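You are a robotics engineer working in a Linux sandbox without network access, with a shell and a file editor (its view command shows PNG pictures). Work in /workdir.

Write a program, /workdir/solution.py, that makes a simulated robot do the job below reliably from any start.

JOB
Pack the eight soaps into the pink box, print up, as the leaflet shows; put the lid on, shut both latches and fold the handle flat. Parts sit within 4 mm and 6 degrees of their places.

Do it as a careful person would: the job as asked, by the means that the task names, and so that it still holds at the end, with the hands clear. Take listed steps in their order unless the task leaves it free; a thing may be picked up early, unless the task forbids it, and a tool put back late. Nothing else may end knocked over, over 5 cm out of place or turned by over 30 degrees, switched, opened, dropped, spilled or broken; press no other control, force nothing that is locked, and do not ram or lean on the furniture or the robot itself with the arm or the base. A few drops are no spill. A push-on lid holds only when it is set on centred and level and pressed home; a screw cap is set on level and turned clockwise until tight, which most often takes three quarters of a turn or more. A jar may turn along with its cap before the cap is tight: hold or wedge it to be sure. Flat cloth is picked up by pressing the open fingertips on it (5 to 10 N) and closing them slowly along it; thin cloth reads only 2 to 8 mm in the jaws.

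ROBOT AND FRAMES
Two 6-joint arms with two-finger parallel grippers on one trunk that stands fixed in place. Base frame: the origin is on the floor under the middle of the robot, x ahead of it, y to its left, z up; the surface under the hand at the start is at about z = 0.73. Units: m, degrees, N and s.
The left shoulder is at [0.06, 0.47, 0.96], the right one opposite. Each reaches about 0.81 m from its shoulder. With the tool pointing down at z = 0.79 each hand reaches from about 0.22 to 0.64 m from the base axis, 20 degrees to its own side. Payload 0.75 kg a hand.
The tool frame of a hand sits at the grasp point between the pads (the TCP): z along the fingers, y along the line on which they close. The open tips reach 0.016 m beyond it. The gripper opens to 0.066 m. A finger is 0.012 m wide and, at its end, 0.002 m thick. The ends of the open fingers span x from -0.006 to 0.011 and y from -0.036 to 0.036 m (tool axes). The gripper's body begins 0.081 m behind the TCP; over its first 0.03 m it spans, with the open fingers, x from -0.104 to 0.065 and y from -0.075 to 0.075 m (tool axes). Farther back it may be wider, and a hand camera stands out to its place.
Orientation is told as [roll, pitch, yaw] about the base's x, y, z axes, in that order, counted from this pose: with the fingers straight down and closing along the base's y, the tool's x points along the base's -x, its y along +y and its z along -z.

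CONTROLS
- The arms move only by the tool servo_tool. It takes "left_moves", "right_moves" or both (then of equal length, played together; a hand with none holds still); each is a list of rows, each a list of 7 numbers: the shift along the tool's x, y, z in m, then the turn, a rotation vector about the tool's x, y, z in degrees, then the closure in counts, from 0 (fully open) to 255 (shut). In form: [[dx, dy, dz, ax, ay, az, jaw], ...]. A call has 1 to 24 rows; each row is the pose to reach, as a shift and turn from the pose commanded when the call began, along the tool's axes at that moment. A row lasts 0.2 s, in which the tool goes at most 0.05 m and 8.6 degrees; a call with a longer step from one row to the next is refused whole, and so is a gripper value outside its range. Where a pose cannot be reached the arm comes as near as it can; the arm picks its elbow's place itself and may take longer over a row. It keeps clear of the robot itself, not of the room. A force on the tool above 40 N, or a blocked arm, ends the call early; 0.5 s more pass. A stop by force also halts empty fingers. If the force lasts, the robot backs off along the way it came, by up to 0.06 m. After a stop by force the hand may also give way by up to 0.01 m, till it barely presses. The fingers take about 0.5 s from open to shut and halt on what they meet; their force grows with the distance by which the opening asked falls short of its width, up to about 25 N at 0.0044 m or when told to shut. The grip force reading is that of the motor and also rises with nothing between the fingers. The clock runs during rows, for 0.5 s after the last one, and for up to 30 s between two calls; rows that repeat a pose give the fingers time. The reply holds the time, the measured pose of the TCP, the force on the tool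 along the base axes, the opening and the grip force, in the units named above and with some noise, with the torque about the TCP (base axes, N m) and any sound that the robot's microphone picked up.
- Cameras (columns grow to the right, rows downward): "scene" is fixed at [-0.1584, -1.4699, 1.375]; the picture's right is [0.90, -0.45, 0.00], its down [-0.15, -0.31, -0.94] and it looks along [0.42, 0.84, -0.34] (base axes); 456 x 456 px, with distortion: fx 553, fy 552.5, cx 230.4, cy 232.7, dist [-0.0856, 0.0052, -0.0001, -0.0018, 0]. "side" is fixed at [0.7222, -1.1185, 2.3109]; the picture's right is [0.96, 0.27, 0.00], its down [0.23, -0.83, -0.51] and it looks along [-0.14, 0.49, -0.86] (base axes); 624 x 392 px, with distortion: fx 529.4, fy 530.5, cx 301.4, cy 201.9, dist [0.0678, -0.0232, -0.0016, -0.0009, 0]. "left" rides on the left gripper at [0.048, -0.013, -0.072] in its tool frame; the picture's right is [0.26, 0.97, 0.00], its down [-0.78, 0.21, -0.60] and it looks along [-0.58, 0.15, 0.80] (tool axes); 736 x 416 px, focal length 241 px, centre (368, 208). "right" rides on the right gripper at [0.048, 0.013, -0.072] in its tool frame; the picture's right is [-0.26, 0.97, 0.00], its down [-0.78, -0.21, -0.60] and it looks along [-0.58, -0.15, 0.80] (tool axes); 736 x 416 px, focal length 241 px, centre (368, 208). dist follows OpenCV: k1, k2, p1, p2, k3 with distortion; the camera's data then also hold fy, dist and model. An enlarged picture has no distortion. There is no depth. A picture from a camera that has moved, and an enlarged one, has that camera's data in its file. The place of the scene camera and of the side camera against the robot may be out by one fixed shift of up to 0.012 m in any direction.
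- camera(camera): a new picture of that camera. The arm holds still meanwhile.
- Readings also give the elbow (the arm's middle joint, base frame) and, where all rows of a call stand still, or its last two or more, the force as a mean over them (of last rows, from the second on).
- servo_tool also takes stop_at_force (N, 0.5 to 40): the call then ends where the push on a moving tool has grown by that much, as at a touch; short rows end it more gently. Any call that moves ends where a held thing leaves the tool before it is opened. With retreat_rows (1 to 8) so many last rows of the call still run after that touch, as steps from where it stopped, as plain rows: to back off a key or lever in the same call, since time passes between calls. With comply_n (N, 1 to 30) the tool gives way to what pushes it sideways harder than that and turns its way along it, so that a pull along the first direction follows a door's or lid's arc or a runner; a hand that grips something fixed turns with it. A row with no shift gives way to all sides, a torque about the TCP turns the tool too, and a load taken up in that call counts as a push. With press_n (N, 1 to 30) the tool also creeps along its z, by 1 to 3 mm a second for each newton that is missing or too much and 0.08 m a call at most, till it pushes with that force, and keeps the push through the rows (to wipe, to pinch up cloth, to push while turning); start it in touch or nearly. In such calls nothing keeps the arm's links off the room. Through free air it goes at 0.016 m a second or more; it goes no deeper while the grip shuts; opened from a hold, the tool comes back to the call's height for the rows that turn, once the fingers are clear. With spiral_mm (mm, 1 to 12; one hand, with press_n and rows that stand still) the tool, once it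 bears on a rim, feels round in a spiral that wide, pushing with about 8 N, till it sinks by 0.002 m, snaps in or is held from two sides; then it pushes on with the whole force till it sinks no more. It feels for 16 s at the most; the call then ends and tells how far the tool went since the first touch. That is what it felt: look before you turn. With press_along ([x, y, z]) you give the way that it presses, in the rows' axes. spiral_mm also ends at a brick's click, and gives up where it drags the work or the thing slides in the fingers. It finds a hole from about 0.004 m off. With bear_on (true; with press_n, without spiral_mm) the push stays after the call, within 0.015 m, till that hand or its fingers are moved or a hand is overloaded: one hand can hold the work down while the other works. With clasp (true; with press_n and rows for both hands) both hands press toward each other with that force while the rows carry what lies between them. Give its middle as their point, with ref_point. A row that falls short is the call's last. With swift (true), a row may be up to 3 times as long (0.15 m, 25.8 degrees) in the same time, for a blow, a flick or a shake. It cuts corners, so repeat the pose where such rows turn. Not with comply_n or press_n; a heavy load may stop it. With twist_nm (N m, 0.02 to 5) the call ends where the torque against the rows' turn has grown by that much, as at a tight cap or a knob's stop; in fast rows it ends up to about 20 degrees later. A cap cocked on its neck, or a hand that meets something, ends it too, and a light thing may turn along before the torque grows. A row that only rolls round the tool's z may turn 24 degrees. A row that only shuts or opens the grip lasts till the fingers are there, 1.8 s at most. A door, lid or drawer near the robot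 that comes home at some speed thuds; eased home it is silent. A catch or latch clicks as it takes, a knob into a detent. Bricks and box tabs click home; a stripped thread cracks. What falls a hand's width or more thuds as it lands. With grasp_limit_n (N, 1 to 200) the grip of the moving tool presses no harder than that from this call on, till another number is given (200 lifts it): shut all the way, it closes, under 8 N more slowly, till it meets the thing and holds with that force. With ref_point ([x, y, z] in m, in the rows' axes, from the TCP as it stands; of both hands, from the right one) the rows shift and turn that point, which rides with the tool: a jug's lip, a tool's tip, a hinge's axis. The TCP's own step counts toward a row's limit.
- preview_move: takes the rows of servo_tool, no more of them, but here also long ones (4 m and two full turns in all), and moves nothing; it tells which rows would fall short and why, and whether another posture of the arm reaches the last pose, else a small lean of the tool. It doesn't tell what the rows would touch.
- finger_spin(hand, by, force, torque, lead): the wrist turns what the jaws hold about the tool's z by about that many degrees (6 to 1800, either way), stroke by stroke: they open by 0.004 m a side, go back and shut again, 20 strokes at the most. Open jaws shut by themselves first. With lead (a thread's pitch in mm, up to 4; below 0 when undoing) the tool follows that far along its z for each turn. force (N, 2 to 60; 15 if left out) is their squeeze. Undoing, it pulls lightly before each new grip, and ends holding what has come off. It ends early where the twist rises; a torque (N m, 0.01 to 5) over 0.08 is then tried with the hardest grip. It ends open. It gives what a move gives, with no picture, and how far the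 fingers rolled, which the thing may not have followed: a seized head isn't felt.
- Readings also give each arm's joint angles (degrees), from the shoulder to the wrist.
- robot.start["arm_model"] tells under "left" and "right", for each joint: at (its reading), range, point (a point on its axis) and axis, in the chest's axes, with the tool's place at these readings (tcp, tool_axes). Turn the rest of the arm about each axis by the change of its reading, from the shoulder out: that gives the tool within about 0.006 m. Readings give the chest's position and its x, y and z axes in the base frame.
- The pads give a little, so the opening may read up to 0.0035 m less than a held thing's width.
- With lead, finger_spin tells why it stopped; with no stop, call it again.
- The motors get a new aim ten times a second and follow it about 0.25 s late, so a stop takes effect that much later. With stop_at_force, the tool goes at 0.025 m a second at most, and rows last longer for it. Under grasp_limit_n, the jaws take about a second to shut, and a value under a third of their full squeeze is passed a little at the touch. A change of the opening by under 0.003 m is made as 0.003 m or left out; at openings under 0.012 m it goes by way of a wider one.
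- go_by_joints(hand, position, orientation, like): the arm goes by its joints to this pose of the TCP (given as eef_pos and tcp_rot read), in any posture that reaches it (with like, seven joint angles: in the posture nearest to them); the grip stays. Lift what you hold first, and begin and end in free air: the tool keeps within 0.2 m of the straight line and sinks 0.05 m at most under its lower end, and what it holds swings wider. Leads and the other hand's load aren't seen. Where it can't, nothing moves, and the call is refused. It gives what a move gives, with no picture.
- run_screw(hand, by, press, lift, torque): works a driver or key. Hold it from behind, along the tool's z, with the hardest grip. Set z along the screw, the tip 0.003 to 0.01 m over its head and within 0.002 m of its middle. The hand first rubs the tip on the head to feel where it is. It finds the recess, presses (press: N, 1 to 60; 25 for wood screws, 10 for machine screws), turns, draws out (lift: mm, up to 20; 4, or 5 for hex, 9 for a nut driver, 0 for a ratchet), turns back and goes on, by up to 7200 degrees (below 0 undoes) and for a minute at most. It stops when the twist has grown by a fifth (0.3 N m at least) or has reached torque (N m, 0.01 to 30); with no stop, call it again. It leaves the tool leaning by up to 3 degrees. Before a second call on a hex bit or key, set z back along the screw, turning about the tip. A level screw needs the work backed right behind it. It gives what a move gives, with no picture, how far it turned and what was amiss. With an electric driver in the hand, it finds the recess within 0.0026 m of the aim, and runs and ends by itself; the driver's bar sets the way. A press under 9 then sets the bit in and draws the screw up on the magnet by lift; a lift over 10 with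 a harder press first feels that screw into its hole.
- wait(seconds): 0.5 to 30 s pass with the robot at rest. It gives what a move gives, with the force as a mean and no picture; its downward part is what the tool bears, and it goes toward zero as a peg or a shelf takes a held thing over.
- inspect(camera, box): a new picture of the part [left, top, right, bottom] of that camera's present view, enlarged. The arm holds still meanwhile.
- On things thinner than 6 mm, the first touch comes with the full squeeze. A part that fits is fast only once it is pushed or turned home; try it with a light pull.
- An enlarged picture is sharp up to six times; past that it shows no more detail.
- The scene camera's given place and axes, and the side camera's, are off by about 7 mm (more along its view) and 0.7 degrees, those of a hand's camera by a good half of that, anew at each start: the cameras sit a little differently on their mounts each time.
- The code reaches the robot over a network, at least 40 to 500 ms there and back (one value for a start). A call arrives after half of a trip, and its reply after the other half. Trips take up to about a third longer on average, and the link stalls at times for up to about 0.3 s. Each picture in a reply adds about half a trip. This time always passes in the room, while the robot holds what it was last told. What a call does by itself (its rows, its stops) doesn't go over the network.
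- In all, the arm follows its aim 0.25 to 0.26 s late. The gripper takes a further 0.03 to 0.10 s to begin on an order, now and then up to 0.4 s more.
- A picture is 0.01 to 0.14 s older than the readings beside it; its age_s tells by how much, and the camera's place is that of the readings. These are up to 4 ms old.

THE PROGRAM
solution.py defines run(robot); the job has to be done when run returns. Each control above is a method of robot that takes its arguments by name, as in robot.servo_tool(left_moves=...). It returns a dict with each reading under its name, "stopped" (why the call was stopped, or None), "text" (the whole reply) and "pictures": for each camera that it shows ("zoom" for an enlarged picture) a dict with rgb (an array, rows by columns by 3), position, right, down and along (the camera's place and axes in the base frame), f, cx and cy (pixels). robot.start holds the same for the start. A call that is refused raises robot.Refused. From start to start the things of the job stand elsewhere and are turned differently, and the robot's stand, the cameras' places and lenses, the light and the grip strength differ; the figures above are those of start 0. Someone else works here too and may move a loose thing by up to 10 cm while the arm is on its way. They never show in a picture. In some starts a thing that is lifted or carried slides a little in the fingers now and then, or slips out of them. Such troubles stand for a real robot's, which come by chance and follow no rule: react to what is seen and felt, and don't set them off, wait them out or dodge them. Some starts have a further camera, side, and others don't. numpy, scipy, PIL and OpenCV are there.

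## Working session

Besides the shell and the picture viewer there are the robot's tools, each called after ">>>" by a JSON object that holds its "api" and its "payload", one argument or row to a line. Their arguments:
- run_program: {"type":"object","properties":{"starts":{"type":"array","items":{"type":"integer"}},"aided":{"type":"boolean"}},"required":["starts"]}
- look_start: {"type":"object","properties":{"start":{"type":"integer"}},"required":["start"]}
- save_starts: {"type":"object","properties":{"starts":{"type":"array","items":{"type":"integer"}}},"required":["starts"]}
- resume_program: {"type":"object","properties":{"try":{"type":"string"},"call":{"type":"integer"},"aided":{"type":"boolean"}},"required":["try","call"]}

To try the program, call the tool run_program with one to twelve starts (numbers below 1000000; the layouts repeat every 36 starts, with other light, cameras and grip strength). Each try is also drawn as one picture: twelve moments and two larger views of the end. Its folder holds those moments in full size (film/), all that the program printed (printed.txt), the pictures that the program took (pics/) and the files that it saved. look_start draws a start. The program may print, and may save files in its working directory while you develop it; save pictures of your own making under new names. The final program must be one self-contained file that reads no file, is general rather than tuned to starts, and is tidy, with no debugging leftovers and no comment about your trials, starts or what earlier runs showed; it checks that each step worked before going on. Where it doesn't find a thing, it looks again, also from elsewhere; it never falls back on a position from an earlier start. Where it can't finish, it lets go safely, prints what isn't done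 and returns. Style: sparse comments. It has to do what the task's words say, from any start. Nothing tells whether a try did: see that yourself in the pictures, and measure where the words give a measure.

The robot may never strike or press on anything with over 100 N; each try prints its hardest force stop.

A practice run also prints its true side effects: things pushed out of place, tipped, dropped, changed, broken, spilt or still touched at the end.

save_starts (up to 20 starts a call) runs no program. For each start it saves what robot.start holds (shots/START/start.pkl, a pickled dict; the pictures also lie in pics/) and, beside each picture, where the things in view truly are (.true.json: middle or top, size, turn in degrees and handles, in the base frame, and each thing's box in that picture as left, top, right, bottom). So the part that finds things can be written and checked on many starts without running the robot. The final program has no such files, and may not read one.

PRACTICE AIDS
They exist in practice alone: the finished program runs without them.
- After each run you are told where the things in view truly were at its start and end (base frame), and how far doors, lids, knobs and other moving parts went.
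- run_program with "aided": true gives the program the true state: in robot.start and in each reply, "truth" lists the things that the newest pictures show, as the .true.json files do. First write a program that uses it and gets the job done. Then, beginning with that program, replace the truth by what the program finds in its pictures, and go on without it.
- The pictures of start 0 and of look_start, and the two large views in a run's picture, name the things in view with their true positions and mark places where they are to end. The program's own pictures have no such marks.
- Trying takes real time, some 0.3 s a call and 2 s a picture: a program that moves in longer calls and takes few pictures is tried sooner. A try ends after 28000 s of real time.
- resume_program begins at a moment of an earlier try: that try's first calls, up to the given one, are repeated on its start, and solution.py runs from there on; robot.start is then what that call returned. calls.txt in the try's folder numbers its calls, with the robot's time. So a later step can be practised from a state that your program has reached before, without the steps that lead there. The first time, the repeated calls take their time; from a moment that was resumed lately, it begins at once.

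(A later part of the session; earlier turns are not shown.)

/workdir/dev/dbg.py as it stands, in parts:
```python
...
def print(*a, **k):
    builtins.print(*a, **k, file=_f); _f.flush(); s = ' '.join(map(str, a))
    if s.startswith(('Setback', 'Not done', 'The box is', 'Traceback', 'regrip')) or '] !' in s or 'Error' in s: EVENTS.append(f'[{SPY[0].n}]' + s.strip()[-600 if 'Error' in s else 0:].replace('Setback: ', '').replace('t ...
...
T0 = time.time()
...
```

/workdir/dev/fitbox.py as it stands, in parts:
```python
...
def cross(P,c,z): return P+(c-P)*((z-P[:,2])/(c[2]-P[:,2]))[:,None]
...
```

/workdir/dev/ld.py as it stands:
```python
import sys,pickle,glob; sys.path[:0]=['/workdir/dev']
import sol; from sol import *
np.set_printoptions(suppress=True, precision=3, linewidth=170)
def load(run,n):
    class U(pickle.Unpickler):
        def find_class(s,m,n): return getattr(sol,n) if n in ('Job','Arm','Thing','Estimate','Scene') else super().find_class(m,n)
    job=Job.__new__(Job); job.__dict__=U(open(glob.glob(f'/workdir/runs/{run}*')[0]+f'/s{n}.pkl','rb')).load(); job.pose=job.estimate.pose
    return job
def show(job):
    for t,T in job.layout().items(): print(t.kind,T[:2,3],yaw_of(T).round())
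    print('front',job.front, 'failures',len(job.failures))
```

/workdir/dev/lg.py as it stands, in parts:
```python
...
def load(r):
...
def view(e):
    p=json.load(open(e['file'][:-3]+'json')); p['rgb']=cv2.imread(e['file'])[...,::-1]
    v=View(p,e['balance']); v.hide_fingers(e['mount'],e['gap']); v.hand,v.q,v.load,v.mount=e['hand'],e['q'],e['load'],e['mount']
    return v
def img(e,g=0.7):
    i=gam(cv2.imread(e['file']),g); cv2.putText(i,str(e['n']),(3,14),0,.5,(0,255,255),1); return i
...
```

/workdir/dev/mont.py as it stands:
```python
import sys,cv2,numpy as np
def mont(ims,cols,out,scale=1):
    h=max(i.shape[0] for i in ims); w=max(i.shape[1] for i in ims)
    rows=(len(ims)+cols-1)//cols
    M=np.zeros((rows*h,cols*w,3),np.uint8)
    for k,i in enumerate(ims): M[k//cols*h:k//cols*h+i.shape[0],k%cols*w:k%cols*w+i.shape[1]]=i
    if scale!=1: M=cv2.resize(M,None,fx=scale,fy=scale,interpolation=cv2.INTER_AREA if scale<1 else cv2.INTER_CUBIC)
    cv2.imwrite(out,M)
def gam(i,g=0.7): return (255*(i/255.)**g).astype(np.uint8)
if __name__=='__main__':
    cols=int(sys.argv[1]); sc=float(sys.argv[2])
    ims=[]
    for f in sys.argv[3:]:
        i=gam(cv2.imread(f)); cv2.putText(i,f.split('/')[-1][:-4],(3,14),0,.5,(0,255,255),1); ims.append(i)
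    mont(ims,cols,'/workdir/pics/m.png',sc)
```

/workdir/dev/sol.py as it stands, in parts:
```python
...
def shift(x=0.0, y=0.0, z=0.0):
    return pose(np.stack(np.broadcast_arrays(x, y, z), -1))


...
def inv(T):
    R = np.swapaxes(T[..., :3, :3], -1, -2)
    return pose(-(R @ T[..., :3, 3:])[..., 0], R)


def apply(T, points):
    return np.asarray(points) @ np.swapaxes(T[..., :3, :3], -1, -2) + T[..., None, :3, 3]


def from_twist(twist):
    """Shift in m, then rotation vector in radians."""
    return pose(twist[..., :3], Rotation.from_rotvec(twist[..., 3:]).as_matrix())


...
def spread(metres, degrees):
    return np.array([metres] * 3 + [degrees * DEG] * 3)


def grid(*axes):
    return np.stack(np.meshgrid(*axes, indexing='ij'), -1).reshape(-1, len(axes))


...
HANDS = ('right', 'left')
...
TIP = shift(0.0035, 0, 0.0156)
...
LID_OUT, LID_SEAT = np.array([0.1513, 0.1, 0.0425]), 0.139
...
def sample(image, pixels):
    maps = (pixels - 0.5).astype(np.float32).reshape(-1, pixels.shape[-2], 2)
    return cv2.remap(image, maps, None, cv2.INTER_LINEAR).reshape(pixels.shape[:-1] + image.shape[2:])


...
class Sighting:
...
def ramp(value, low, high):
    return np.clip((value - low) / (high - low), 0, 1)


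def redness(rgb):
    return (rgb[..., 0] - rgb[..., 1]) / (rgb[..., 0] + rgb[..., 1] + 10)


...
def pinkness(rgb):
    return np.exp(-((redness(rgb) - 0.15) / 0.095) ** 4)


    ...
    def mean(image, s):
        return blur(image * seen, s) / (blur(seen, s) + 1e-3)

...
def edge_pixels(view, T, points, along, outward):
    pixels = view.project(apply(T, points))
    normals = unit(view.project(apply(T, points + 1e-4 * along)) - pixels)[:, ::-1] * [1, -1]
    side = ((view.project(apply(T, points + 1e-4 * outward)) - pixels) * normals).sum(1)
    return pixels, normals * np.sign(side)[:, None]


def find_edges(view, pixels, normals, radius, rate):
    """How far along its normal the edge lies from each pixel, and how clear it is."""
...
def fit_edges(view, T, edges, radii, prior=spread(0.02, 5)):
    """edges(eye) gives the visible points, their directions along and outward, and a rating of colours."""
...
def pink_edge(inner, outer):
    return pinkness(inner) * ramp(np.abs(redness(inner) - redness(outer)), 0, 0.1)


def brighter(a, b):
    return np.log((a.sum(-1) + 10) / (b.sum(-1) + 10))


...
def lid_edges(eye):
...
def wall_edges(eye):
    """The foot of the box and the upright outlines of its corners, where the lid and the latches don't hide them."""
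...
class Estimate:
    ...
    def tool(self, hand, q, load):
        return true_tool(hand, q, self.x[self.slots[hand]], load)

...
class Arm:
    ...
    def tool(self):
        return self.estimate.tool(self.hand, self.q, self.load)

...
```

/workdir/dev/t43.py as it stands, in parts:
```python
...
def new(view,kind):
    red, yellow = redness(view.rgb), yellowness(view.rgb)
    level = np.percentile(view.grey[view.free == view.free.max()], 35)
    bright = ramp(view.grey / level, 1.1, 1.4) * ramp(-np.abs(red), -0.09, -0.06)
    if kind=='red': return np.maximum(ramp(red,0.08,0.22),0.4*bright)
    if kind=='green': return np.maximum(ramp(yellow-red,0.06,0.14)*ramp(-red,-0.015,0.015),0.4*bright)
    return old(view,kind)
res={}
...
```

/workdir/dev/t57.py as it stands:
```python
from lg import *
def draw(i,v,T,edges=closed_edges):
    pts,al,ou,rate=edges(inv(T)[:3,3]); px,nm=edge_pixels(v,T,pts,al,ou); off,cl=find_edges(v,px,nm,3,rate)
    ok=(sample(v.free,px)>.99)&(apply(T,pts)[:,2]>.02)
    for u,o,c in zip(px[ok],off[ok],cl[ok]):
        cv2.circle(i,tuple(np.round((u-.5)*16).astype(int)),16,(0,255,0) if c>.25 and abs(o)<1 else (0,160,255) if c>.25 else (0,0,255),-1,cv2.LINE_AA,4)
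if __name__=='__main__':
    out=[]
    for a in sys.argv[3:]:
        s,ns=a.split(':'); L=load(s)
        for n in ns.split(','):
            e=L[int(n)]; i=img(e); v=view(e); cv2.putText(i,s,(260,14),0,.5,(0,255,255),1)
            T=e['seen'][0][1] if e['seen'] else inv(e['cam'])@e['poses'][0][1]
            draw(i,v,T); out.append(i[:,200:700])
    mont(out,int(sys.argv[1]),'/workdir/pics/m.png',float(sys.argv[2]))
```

View /workdir/pics/m.png

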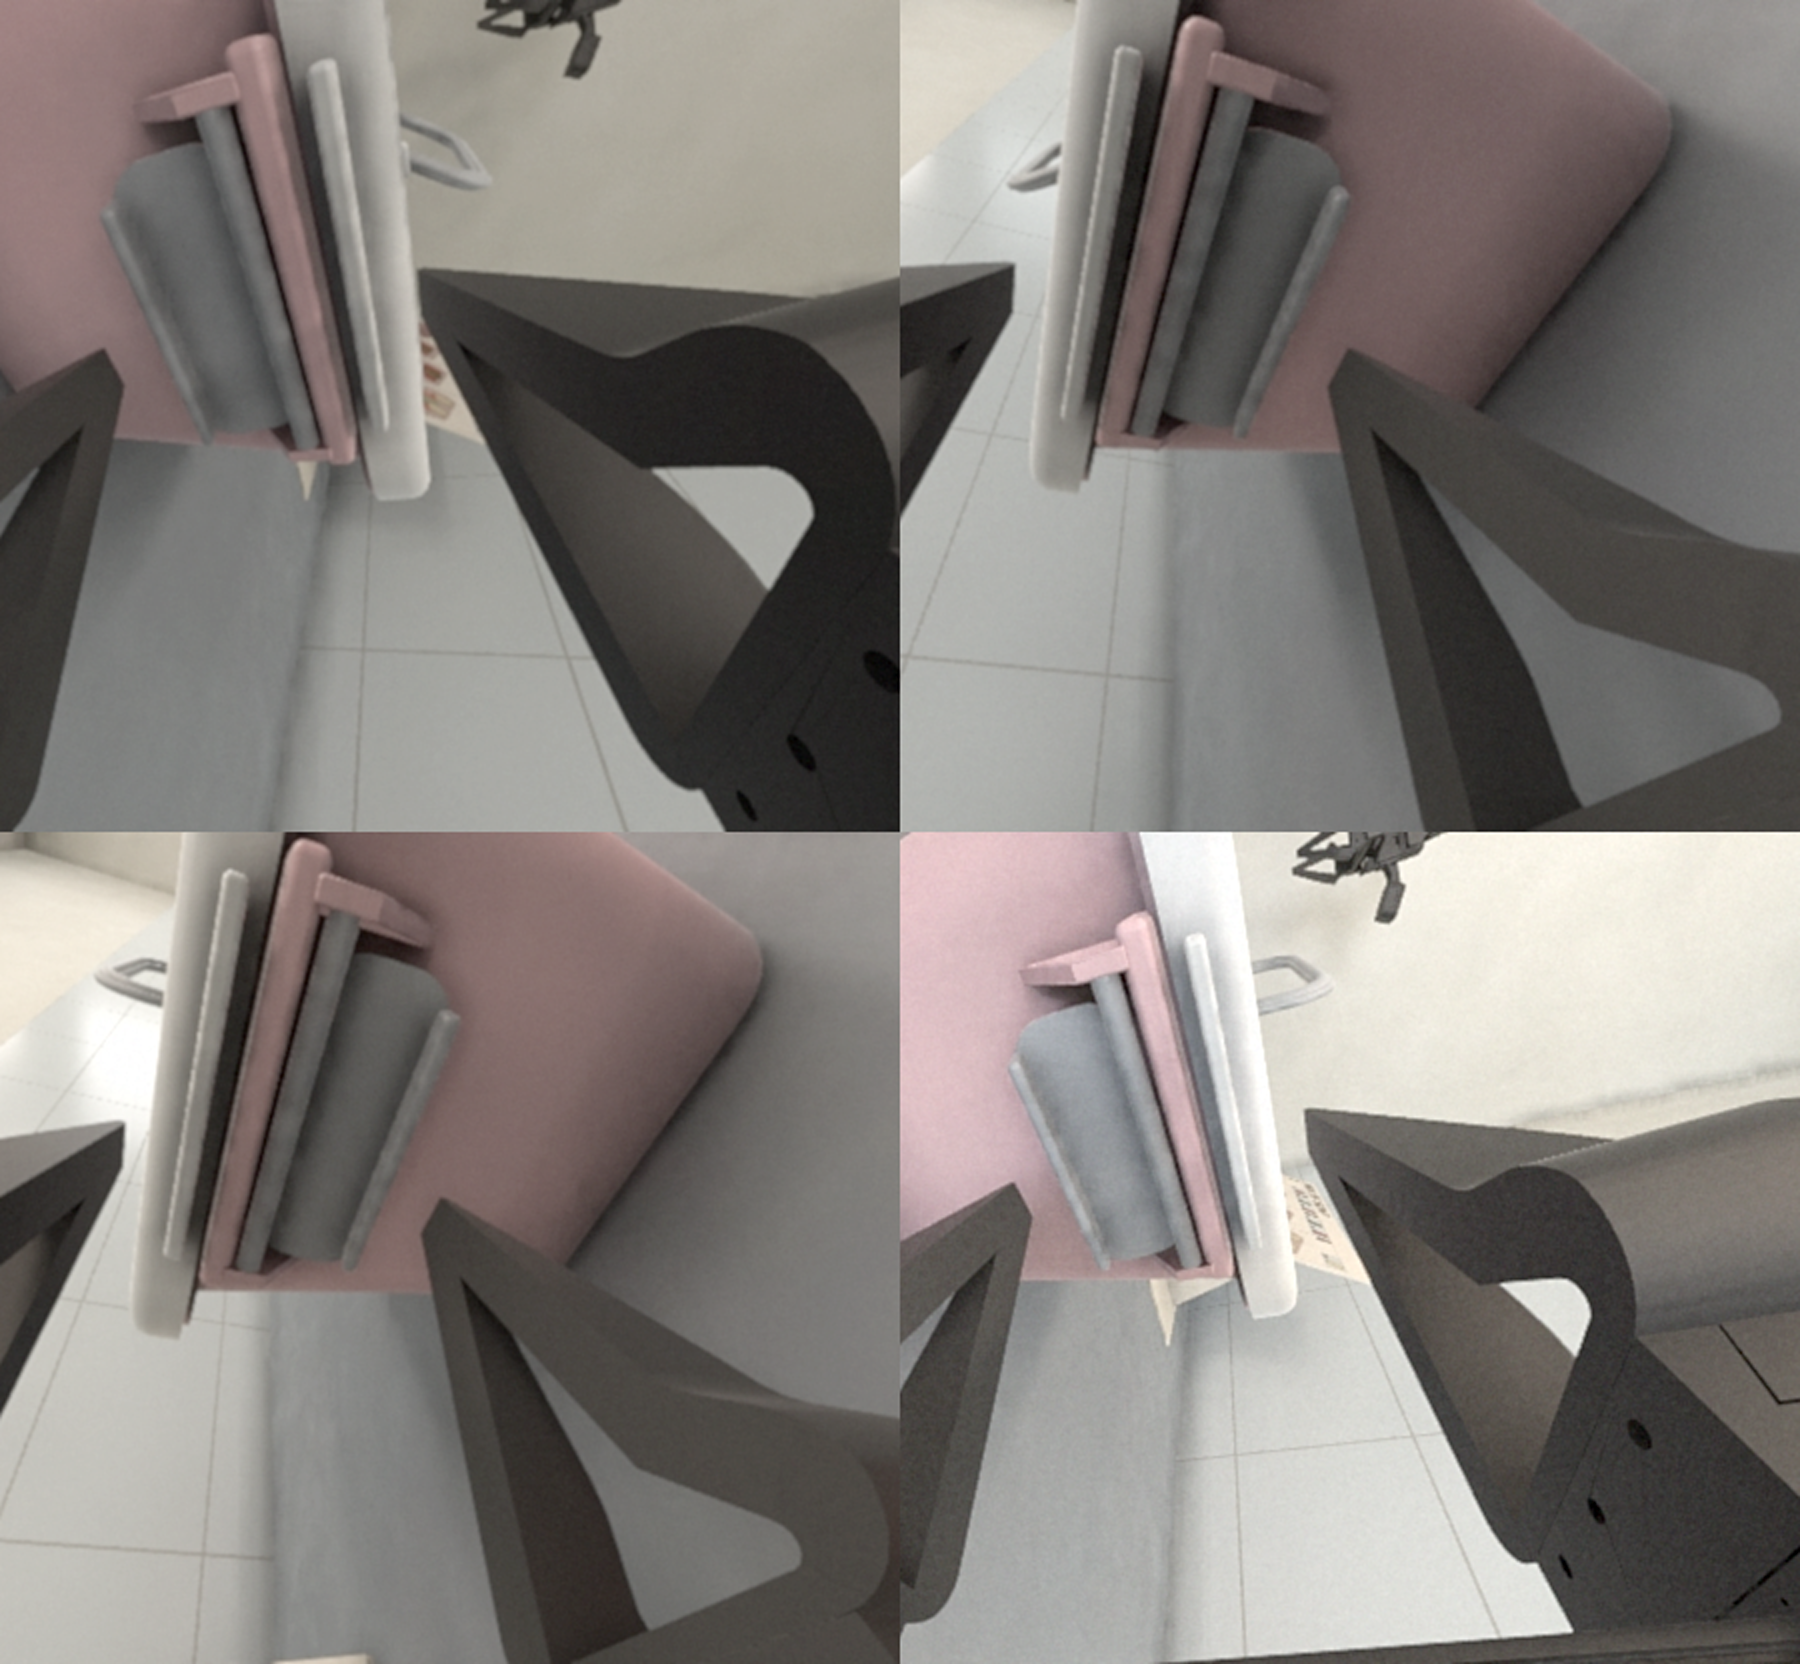

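```bash
cd /workdir/dev && cat > t59.py <<'EOF'
from lg import *
import time
E=pickle.load(open('ends.pkl','rb')); res=[]
for e in E:
    if e['run']=='026_start136' and e['n']>596: continue
    v=view(e); T0=e['seen'][0][1] if e['seen'] else inv(e['cam'])@e['poses'][0][1]
    Tp=inv(e['cam'])@e['poses'][0][1]
    fits=[]
    for T in (T0,Tp,*(Tp@shift(x,y) for x,y in ((.01,0),(-.01,0),(.02,0),(-.02,0),(0,.01),(0,-.01)))):
        f=fit_edges(v,T,closed_edges,(16,12,8,6,4,3,3))
        if f: fits.append(f)
        if f and f.match>.95: break
    b=max(fits,key=lambda f:f.match); e['best']=b.T; e['bm']=b.match; e['m0']=e['seen'][0][3] if e['seen'] else 0; res.append(e)
pickle.dump(res,open('ends2.pkl','wb'))
for h in HANDS:
  for k in range(3):
    s=[e for e in res if e['hand']==h and e['kind']==k]
    print(h,k,len(s),np.percentile([e['m0'] for e in s],[0,10,50,90]).round(2),np.percentile([e['bm'] for e in s],[0,10,50,90]).round(2))
EOF
time python t59.py
```

```text
Traceback (most recent call last):
  File "/workdir/dev/t59.py", line 13, in <module>
    b=max(fits,key=lambda f:f.match); e['best']=b.T; e['bm']=b.match; e['m0']=e['seen'][0][3] if e['seen'] else 0; res.append(e)
ValueError: max() iterable argument is empty

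real	0m2.403s
user	0m2.505s
sys	0m0.084s
```

```bash
cd /workdir/dev && sed -i 's/    b=max(fits/    if not fits: print("none",e["run"],e["n"]); continue\n    b=max(fits/' t59.py && time python t59.py
```

```text
none 022_start101 605
none 022_start103 508
none 022_start103 539
none 024_start111 608
right 0 52 [0.86 0.87 0.91 0.98] [0.85 0.87 0.92 0.98]
right 1 26 [0.55 0.68 0.79 0.94] [0.57 0.76 0.8  0.96]
right 2 24 [0.53 0.56 0.9  0.97] [0.61 0.65 0.9  0.99]
left 0 83 [0.83 0.86 0.92 0.99] [0.85 0.87 0.92 0.99]
left 1 47 [0.   0.   0.67 0.74] [0.51 0.53 0.73 0.79]
left 2 34 [0.   0.58 0.79 0.93] [0.33 0.79 0.84 0.93]
real	0m45.654s
user	0m45.430s
sys	0m0.288s
```

```bash
cd /workdir/dev && cat > t60.py <<'EOF'
from t57 import *
E=pickle.load(open('ends2.pkl','rb')); out=[]
for h in HANDS:
  for k in range(3):
    s=sorted([e for e in E if e['hand']==h and e['kind']==k and e['run'][:3]=='026'],key=lambda e:e['bm']); e=s[len(s)//3]
    i=img(e); i=cv2.resize(i,None,fx=1,fy=1); v=view(e); draw(i,v,e['best']); cv2.putText(i,f"{e['run']} {e['bm']:.2f}",(260,400),0,.5,(0,255,255),1)
    out.append(i[:,120:520] if h=='right' else i[:,280:680])
mont(out,3,'/workdir/pics/m.png',1.65)
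EOF
python t60.py
```

```text
(no output)
```

View /workdir/pics/m.png

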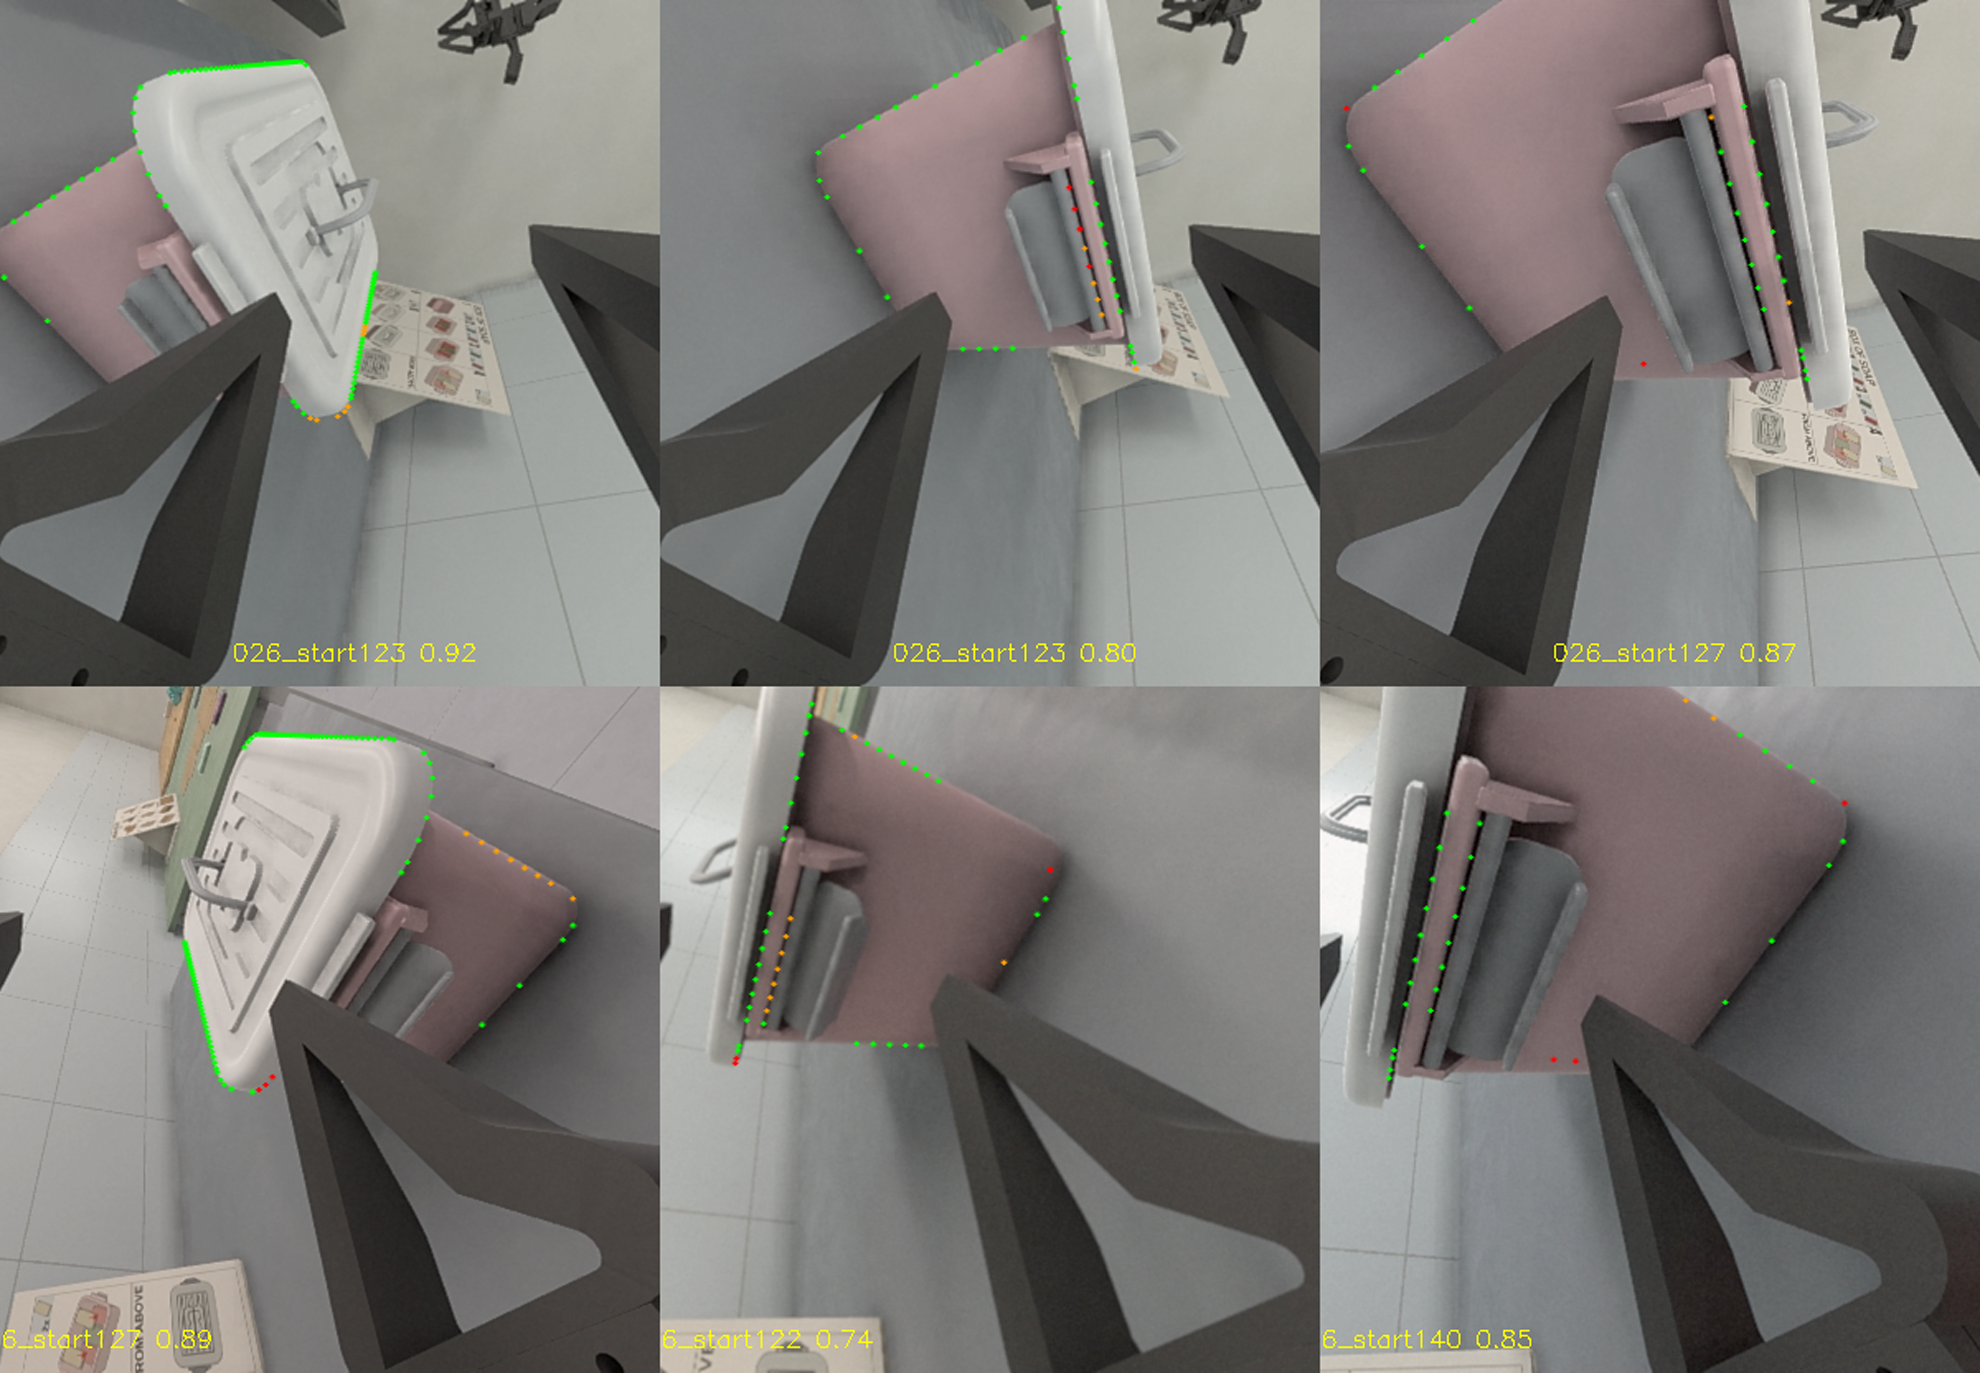

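```bash
cd /workdir/dev && cat > t61.py <<'EOF'
from t57 import *
import sol
E=[e for e in pickle.load(open('ends2.pkl','rb')) if e['kind']>0 and e['bm']>0.6 and e['run'] in {x['run'] for x in pickle.load(open('ends2.pkl','rb'))} ] if 0 else [e for e in pickle.load(open('ends2.pkl','rb')) if e['bm']>0.6]
E=[e for e in E if e['kind']>0 or e['n']%3==0]
names='barx_lo barz_lo barx_hi barz_hi flapx flapz foot_in foot_z wall_out top_out flap_half bar_half'.split()
th=np.array([.1595,.1292,.1595,.138,.163,.100,0,0,0,0,.033,.046])
def grey_on_pink(inner,outer): return pink_edge(outer,inner)*ramp(-redness(inner),-0.09,-0.05)
def dark_gap(inner,outer): return pinkness(inner)*ramp(brighter(inner,outer),0,0.3)
def model(th,eye):
    P=[];s=np.sign(eye[0]); seat=np.array([0,0,LID_SEAT])
    p,a,o,r=lid_edges(eye-seat); P.append((p+seat,a,o,r))
    p,a,o,r=wall_edges(eye); foot=p[:,2]<.002; h=p[:,2:]/.15
    p=p+np.where(foot[:,None],-th[6]*o*[1,1,0]+[0,0,th[7]],o*(th[8]*(1-h)+th[9]*h))
    P.append((p[~foot],a[~foot],o[~foot],r)); P.append((p[foot],a[foot],o[foot],r))
    ys=np.linspace(-.03,.03,8) if eye[2]<.16 else []
    def line(x,z,ys,d,r):
        p=grid([s*x],ys,[z]); return p,np.zeros_like(p)+[0,1,0],np.zeros_like(p)+[0,0,d],r
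    P.append(line(th[0],th[1],ys,-1,dark_gap)); P.append(line(th[2],th[3],ys,1,dark_gap))
    P.append(line(th[4],th[5],np.linspace(-.022,.022,8) if eye[2]<.16 else [],-1,grey_on_pink))
    return P
def edges_for(th):
    def edges(eye):
        *ed,rates=zip(*model(th,eye)); part=np.repeat(np.arange(len(rates)),[len(p) for p in ed[0]])[:,None]
        return (*map(np.vstack,ed),lambda i,o: np.choose(part,[r(i,o) for r in rates]))
    return edges
if __name__=='__main__':
  for e in E: e['v']=view(e); e['T']=e['best']
  for it,(rad,soft) in enumerate([(14,4),(12,3),(10,2),(8,1.5),(6,1),(4,.7),(4,.7),(3,.6)]):
    A=np.diag(np.ones(len(th))/0.003**2); b=np.zeros(len(th)); store=[]; R={}
    for e in E:
        v,T=e['v'],e['T']; eye=inv(T)[:3,3]; part=np.repeat(np.arange(6),[len(p[0]) for p in model(th,eye)])
        p,a,o,r=edges_for(th)(eye); px,nm=edge_pixels(v,T,p,a,o); off,cl=find_edges(v,px,nm,rad,r)
        ok=(sample(v.free,px)>.99)&(apply(T,p)[:,2]>.02)&(cl>.25)
        P=apply(T,p); sl=np.c_[nm,-(nm*P[:,:2]).sum(1)/P[:,2]]*v.f/P[:,2:]; J=np.c_[sl,np.cross(P,sl)]
        K=np.stack([((edges_for(th+1e-5*d)(eye)[0]-p)@T[:3,:3].T*sl).sum(1)/1e-5 for d in np.eye(len(th))],1)
        w=ok/(1+(off/soft)**2)*np.where(part==0,.4,1)
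        H=J.T*w@J+np.diag(spread(.02,5)**-2); C=J.T*w@K; g=J.T@(w*off); Hi=np.linalg.inv(H)
        A+=K.T*w@K-C.T@Hi@C; b+=K.T@(w*off)-C.T@Hi@g; store.append((Hi,C,g))
        for k in range(6): R.setdefault((e['hand'][0],e['kind'],k),[]).extend(off[ok&(part==k)])
    d=np.linalg.solve(A,b); th=th+d
    for e,(Hi,C,g) in zip(E,store): e['T']=from_twist(Hi@(g-C@d))@e['T']
    print(it,(th*1000).round(1))
  print('sd',(np.sqrt(np.diag(np.linalg.inv(A)))*1000).round(2))
  for h in 'rl':
    for kind in range(3): print(h,kind,' | '.join(f"{np.median(R[h,kind,k]):.2f} {np.mean(np.abs(R[h,kind,k])<1):.2f} n{len(R[h,kind,k])}" if R[h,kind,k] else '-' for k in range(6)))
  for e in E: del e['v']
  pickle.dump((E,th),open('ends3.pkl','wb'))
EOF
time python t61.py
```

```text
0 [162.8 130.5 165.5 137.8 163.1  99.6  -1.2   0.8   1.8   0.9  33.   46. ]
1 [158.3 130.4 160.7 138.  168.3 101.6  -1.2   0.4   1.8   0.9  33.   46. ]
2 [156.7 130.3 160.  138.  168.8 102.2  -1.1   0.5   1.8   0.9  33.   46. ]
3 [156.2 130.3 159.4 138.  169.5 102.6  -1.1   0.5   1.7   0.9  33.   46. ]
4 [155.7 130.3 158.8 137.9 169.6 102.7  -1.1   0.7   1.7   0.9  33.   46. ]
5 [155.1 130.2 158.2 137.9 169.4 102.7  -1.1   0.8   1.6   0.9  33.   46. ]
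6 [154.5 130.2 157.8 137.9 169.1 102.6  -1.1   0.9   1.6   0.9  33.   46. ]
7 [154.1 130.2 157.4 137.9 168.7 102.6  -1.1   0.9   1.6   0.9  33.   46. ]
sd [1.22 0.14 1.32 0.08 1.42 0.5  0.16 0.28 0.12 0.14 3.   3.  ]
r 0 -0.00 0.92 n1760 | 0.00 0.80 n142 | 0.13 0.94 n85 | - | - | -
r 1 -0.07 1.00 n212 | 0.03 1.00 n342 | 0.00 1.00 n115 | -0.13 1.00 n152 | -0.20 0.99 n152 | -0.01 1.00 n152
r 2 -0.14 0.78 n91 | -0.00 1.00 n111 | -0.01 1.00 n109 | 0.28 0.88 n192 | 0.18 0.95 n192 | -0.17 0.76 n191
l 0 -0.01 0.96 n1891 | 0.05 0.85 n162 | -0.04 0.93 n94 | - | - | -
l 1 0.11 0.94 n248 | -0.02 0.88 n411 | -0.01 0.84 n149 | -0.11 0.99 n272 | -0.03 1.00 n272 | 0.01 0.69 n260
l 2 -0.03 0.99 n67 | -0.04 0.91 n149 | -0.01 0.96 n120 | -0.01 0.94 n264 | -0.05 0.99 n264 | 0.01 0.95 n240
real	0m31.757s
user	0m31.279s
sys	0m0.663s
```

```bash
cd /workdir/dev && cat > t62.py <<'EOF'
from t61 import *
from ld import load as ck
E3,th=pickle.load(open('ends3.pkl','rb')); new={(e['run'],e['n']):e['T'] for e in E3}
A=pickle.load(open('ends2.pkl','rb')); D={}
for i,e in enumerate(A):
    if e['kind']==2 and A[i-1]['kind']==1 and A[i-2]['kind']==0 and A[i-2]['run']==e['run'] and (e['run'],e['n']) in new and (e['run'],A[i-1]['n']) in new:
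        ns=sorted(int(os.path.basename(f)[1:-4]) for f in glob.glob(f"/workdir/runs/{e['run']}/s*.pkl")); n=max(k for k in ns if k<e['n'])
        est=ck(e['run'],n).estimate
        hi=A[i-2]; v=view(hi); f=fit_edges(v,hi['best'],edges_for(th),(4,3,3))
        cam=lambda x: est.tool(x['hand'],x['q'],0)@x['mount']
        tip=est.tool(e['hand'],e['q'],0)@TIP
        def tipin(x,T):
            p=(inv(T)@inv(cam(x))@tip)[:3,3]; return p*[np.sign(p[0]),np.sign(p[0]),1]*1000
        ref=tipin(hi,f.T)
        D.setdefault(e['hand'],[]).append([tipin(hi,hi['best'])-ref,tipin(A[i-1],A[i-1]['best'])-ref,tipin(e,e['best'])-ref,tipin(A[i-1],new[e['run'],A[i-1]['n']])-ref,tipin(e,new[e['run'],e['n']])-ref,(inv(e['poses'][0][1])@e['cam']@inv(e['mount'])@TIP)[:3,3]*np.r_[[np.sign((inv(e['poses'][0][1])@e['cam'])[0,3])]*2,1]*1000-ref])
for h,d in D.items():
    d=np.array(d); print(h,len(d))
    for k,nm in enumerate(('old high','old mid','old close','new mid','new close','used')): print('  ',nm,np.median(d[:,k],0).round(1),(1.48*np.median(np.abs(d[:,k]-np.median(d[:,k],0)),0)).round(1))
EOF
python t62.py
```

```text
right 24
   old high [-0.1 -0.  -0.1] [0.3 0.1 0.1]
   old mid [-1.6  2.3  0.9] [2.5 1.5 1.4]
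   old close [14.3  6.3  0.2] [2.2 1.7 0.9]
   new mid [2.8 0.5 0.7] [1.  2.3 0.9]
   new close [2.5 0.6 1.8] [1.6 2.1 0.8]
   used [2.3 1.9 1.8] [0.7 1.9 0.8]
left 33
   old high [-0.9 -0.  -0.1] [0.9 0.2 0.1]
   old mid [ 3.1 10.8 -0.6] [4.4 8.2 0.5]
   old close [14.4 -4.5 -1.2] [4.1 1.8 2.3]
   new mid [ 0.9  3.6 -0.5] [3.4 3.1 0.4]
   new close [-0.1  0.5  0. ] [1.9 2.  0.5]
   used [ 1.3 -0.2  0.6] [0.8 2.  0.4]
```

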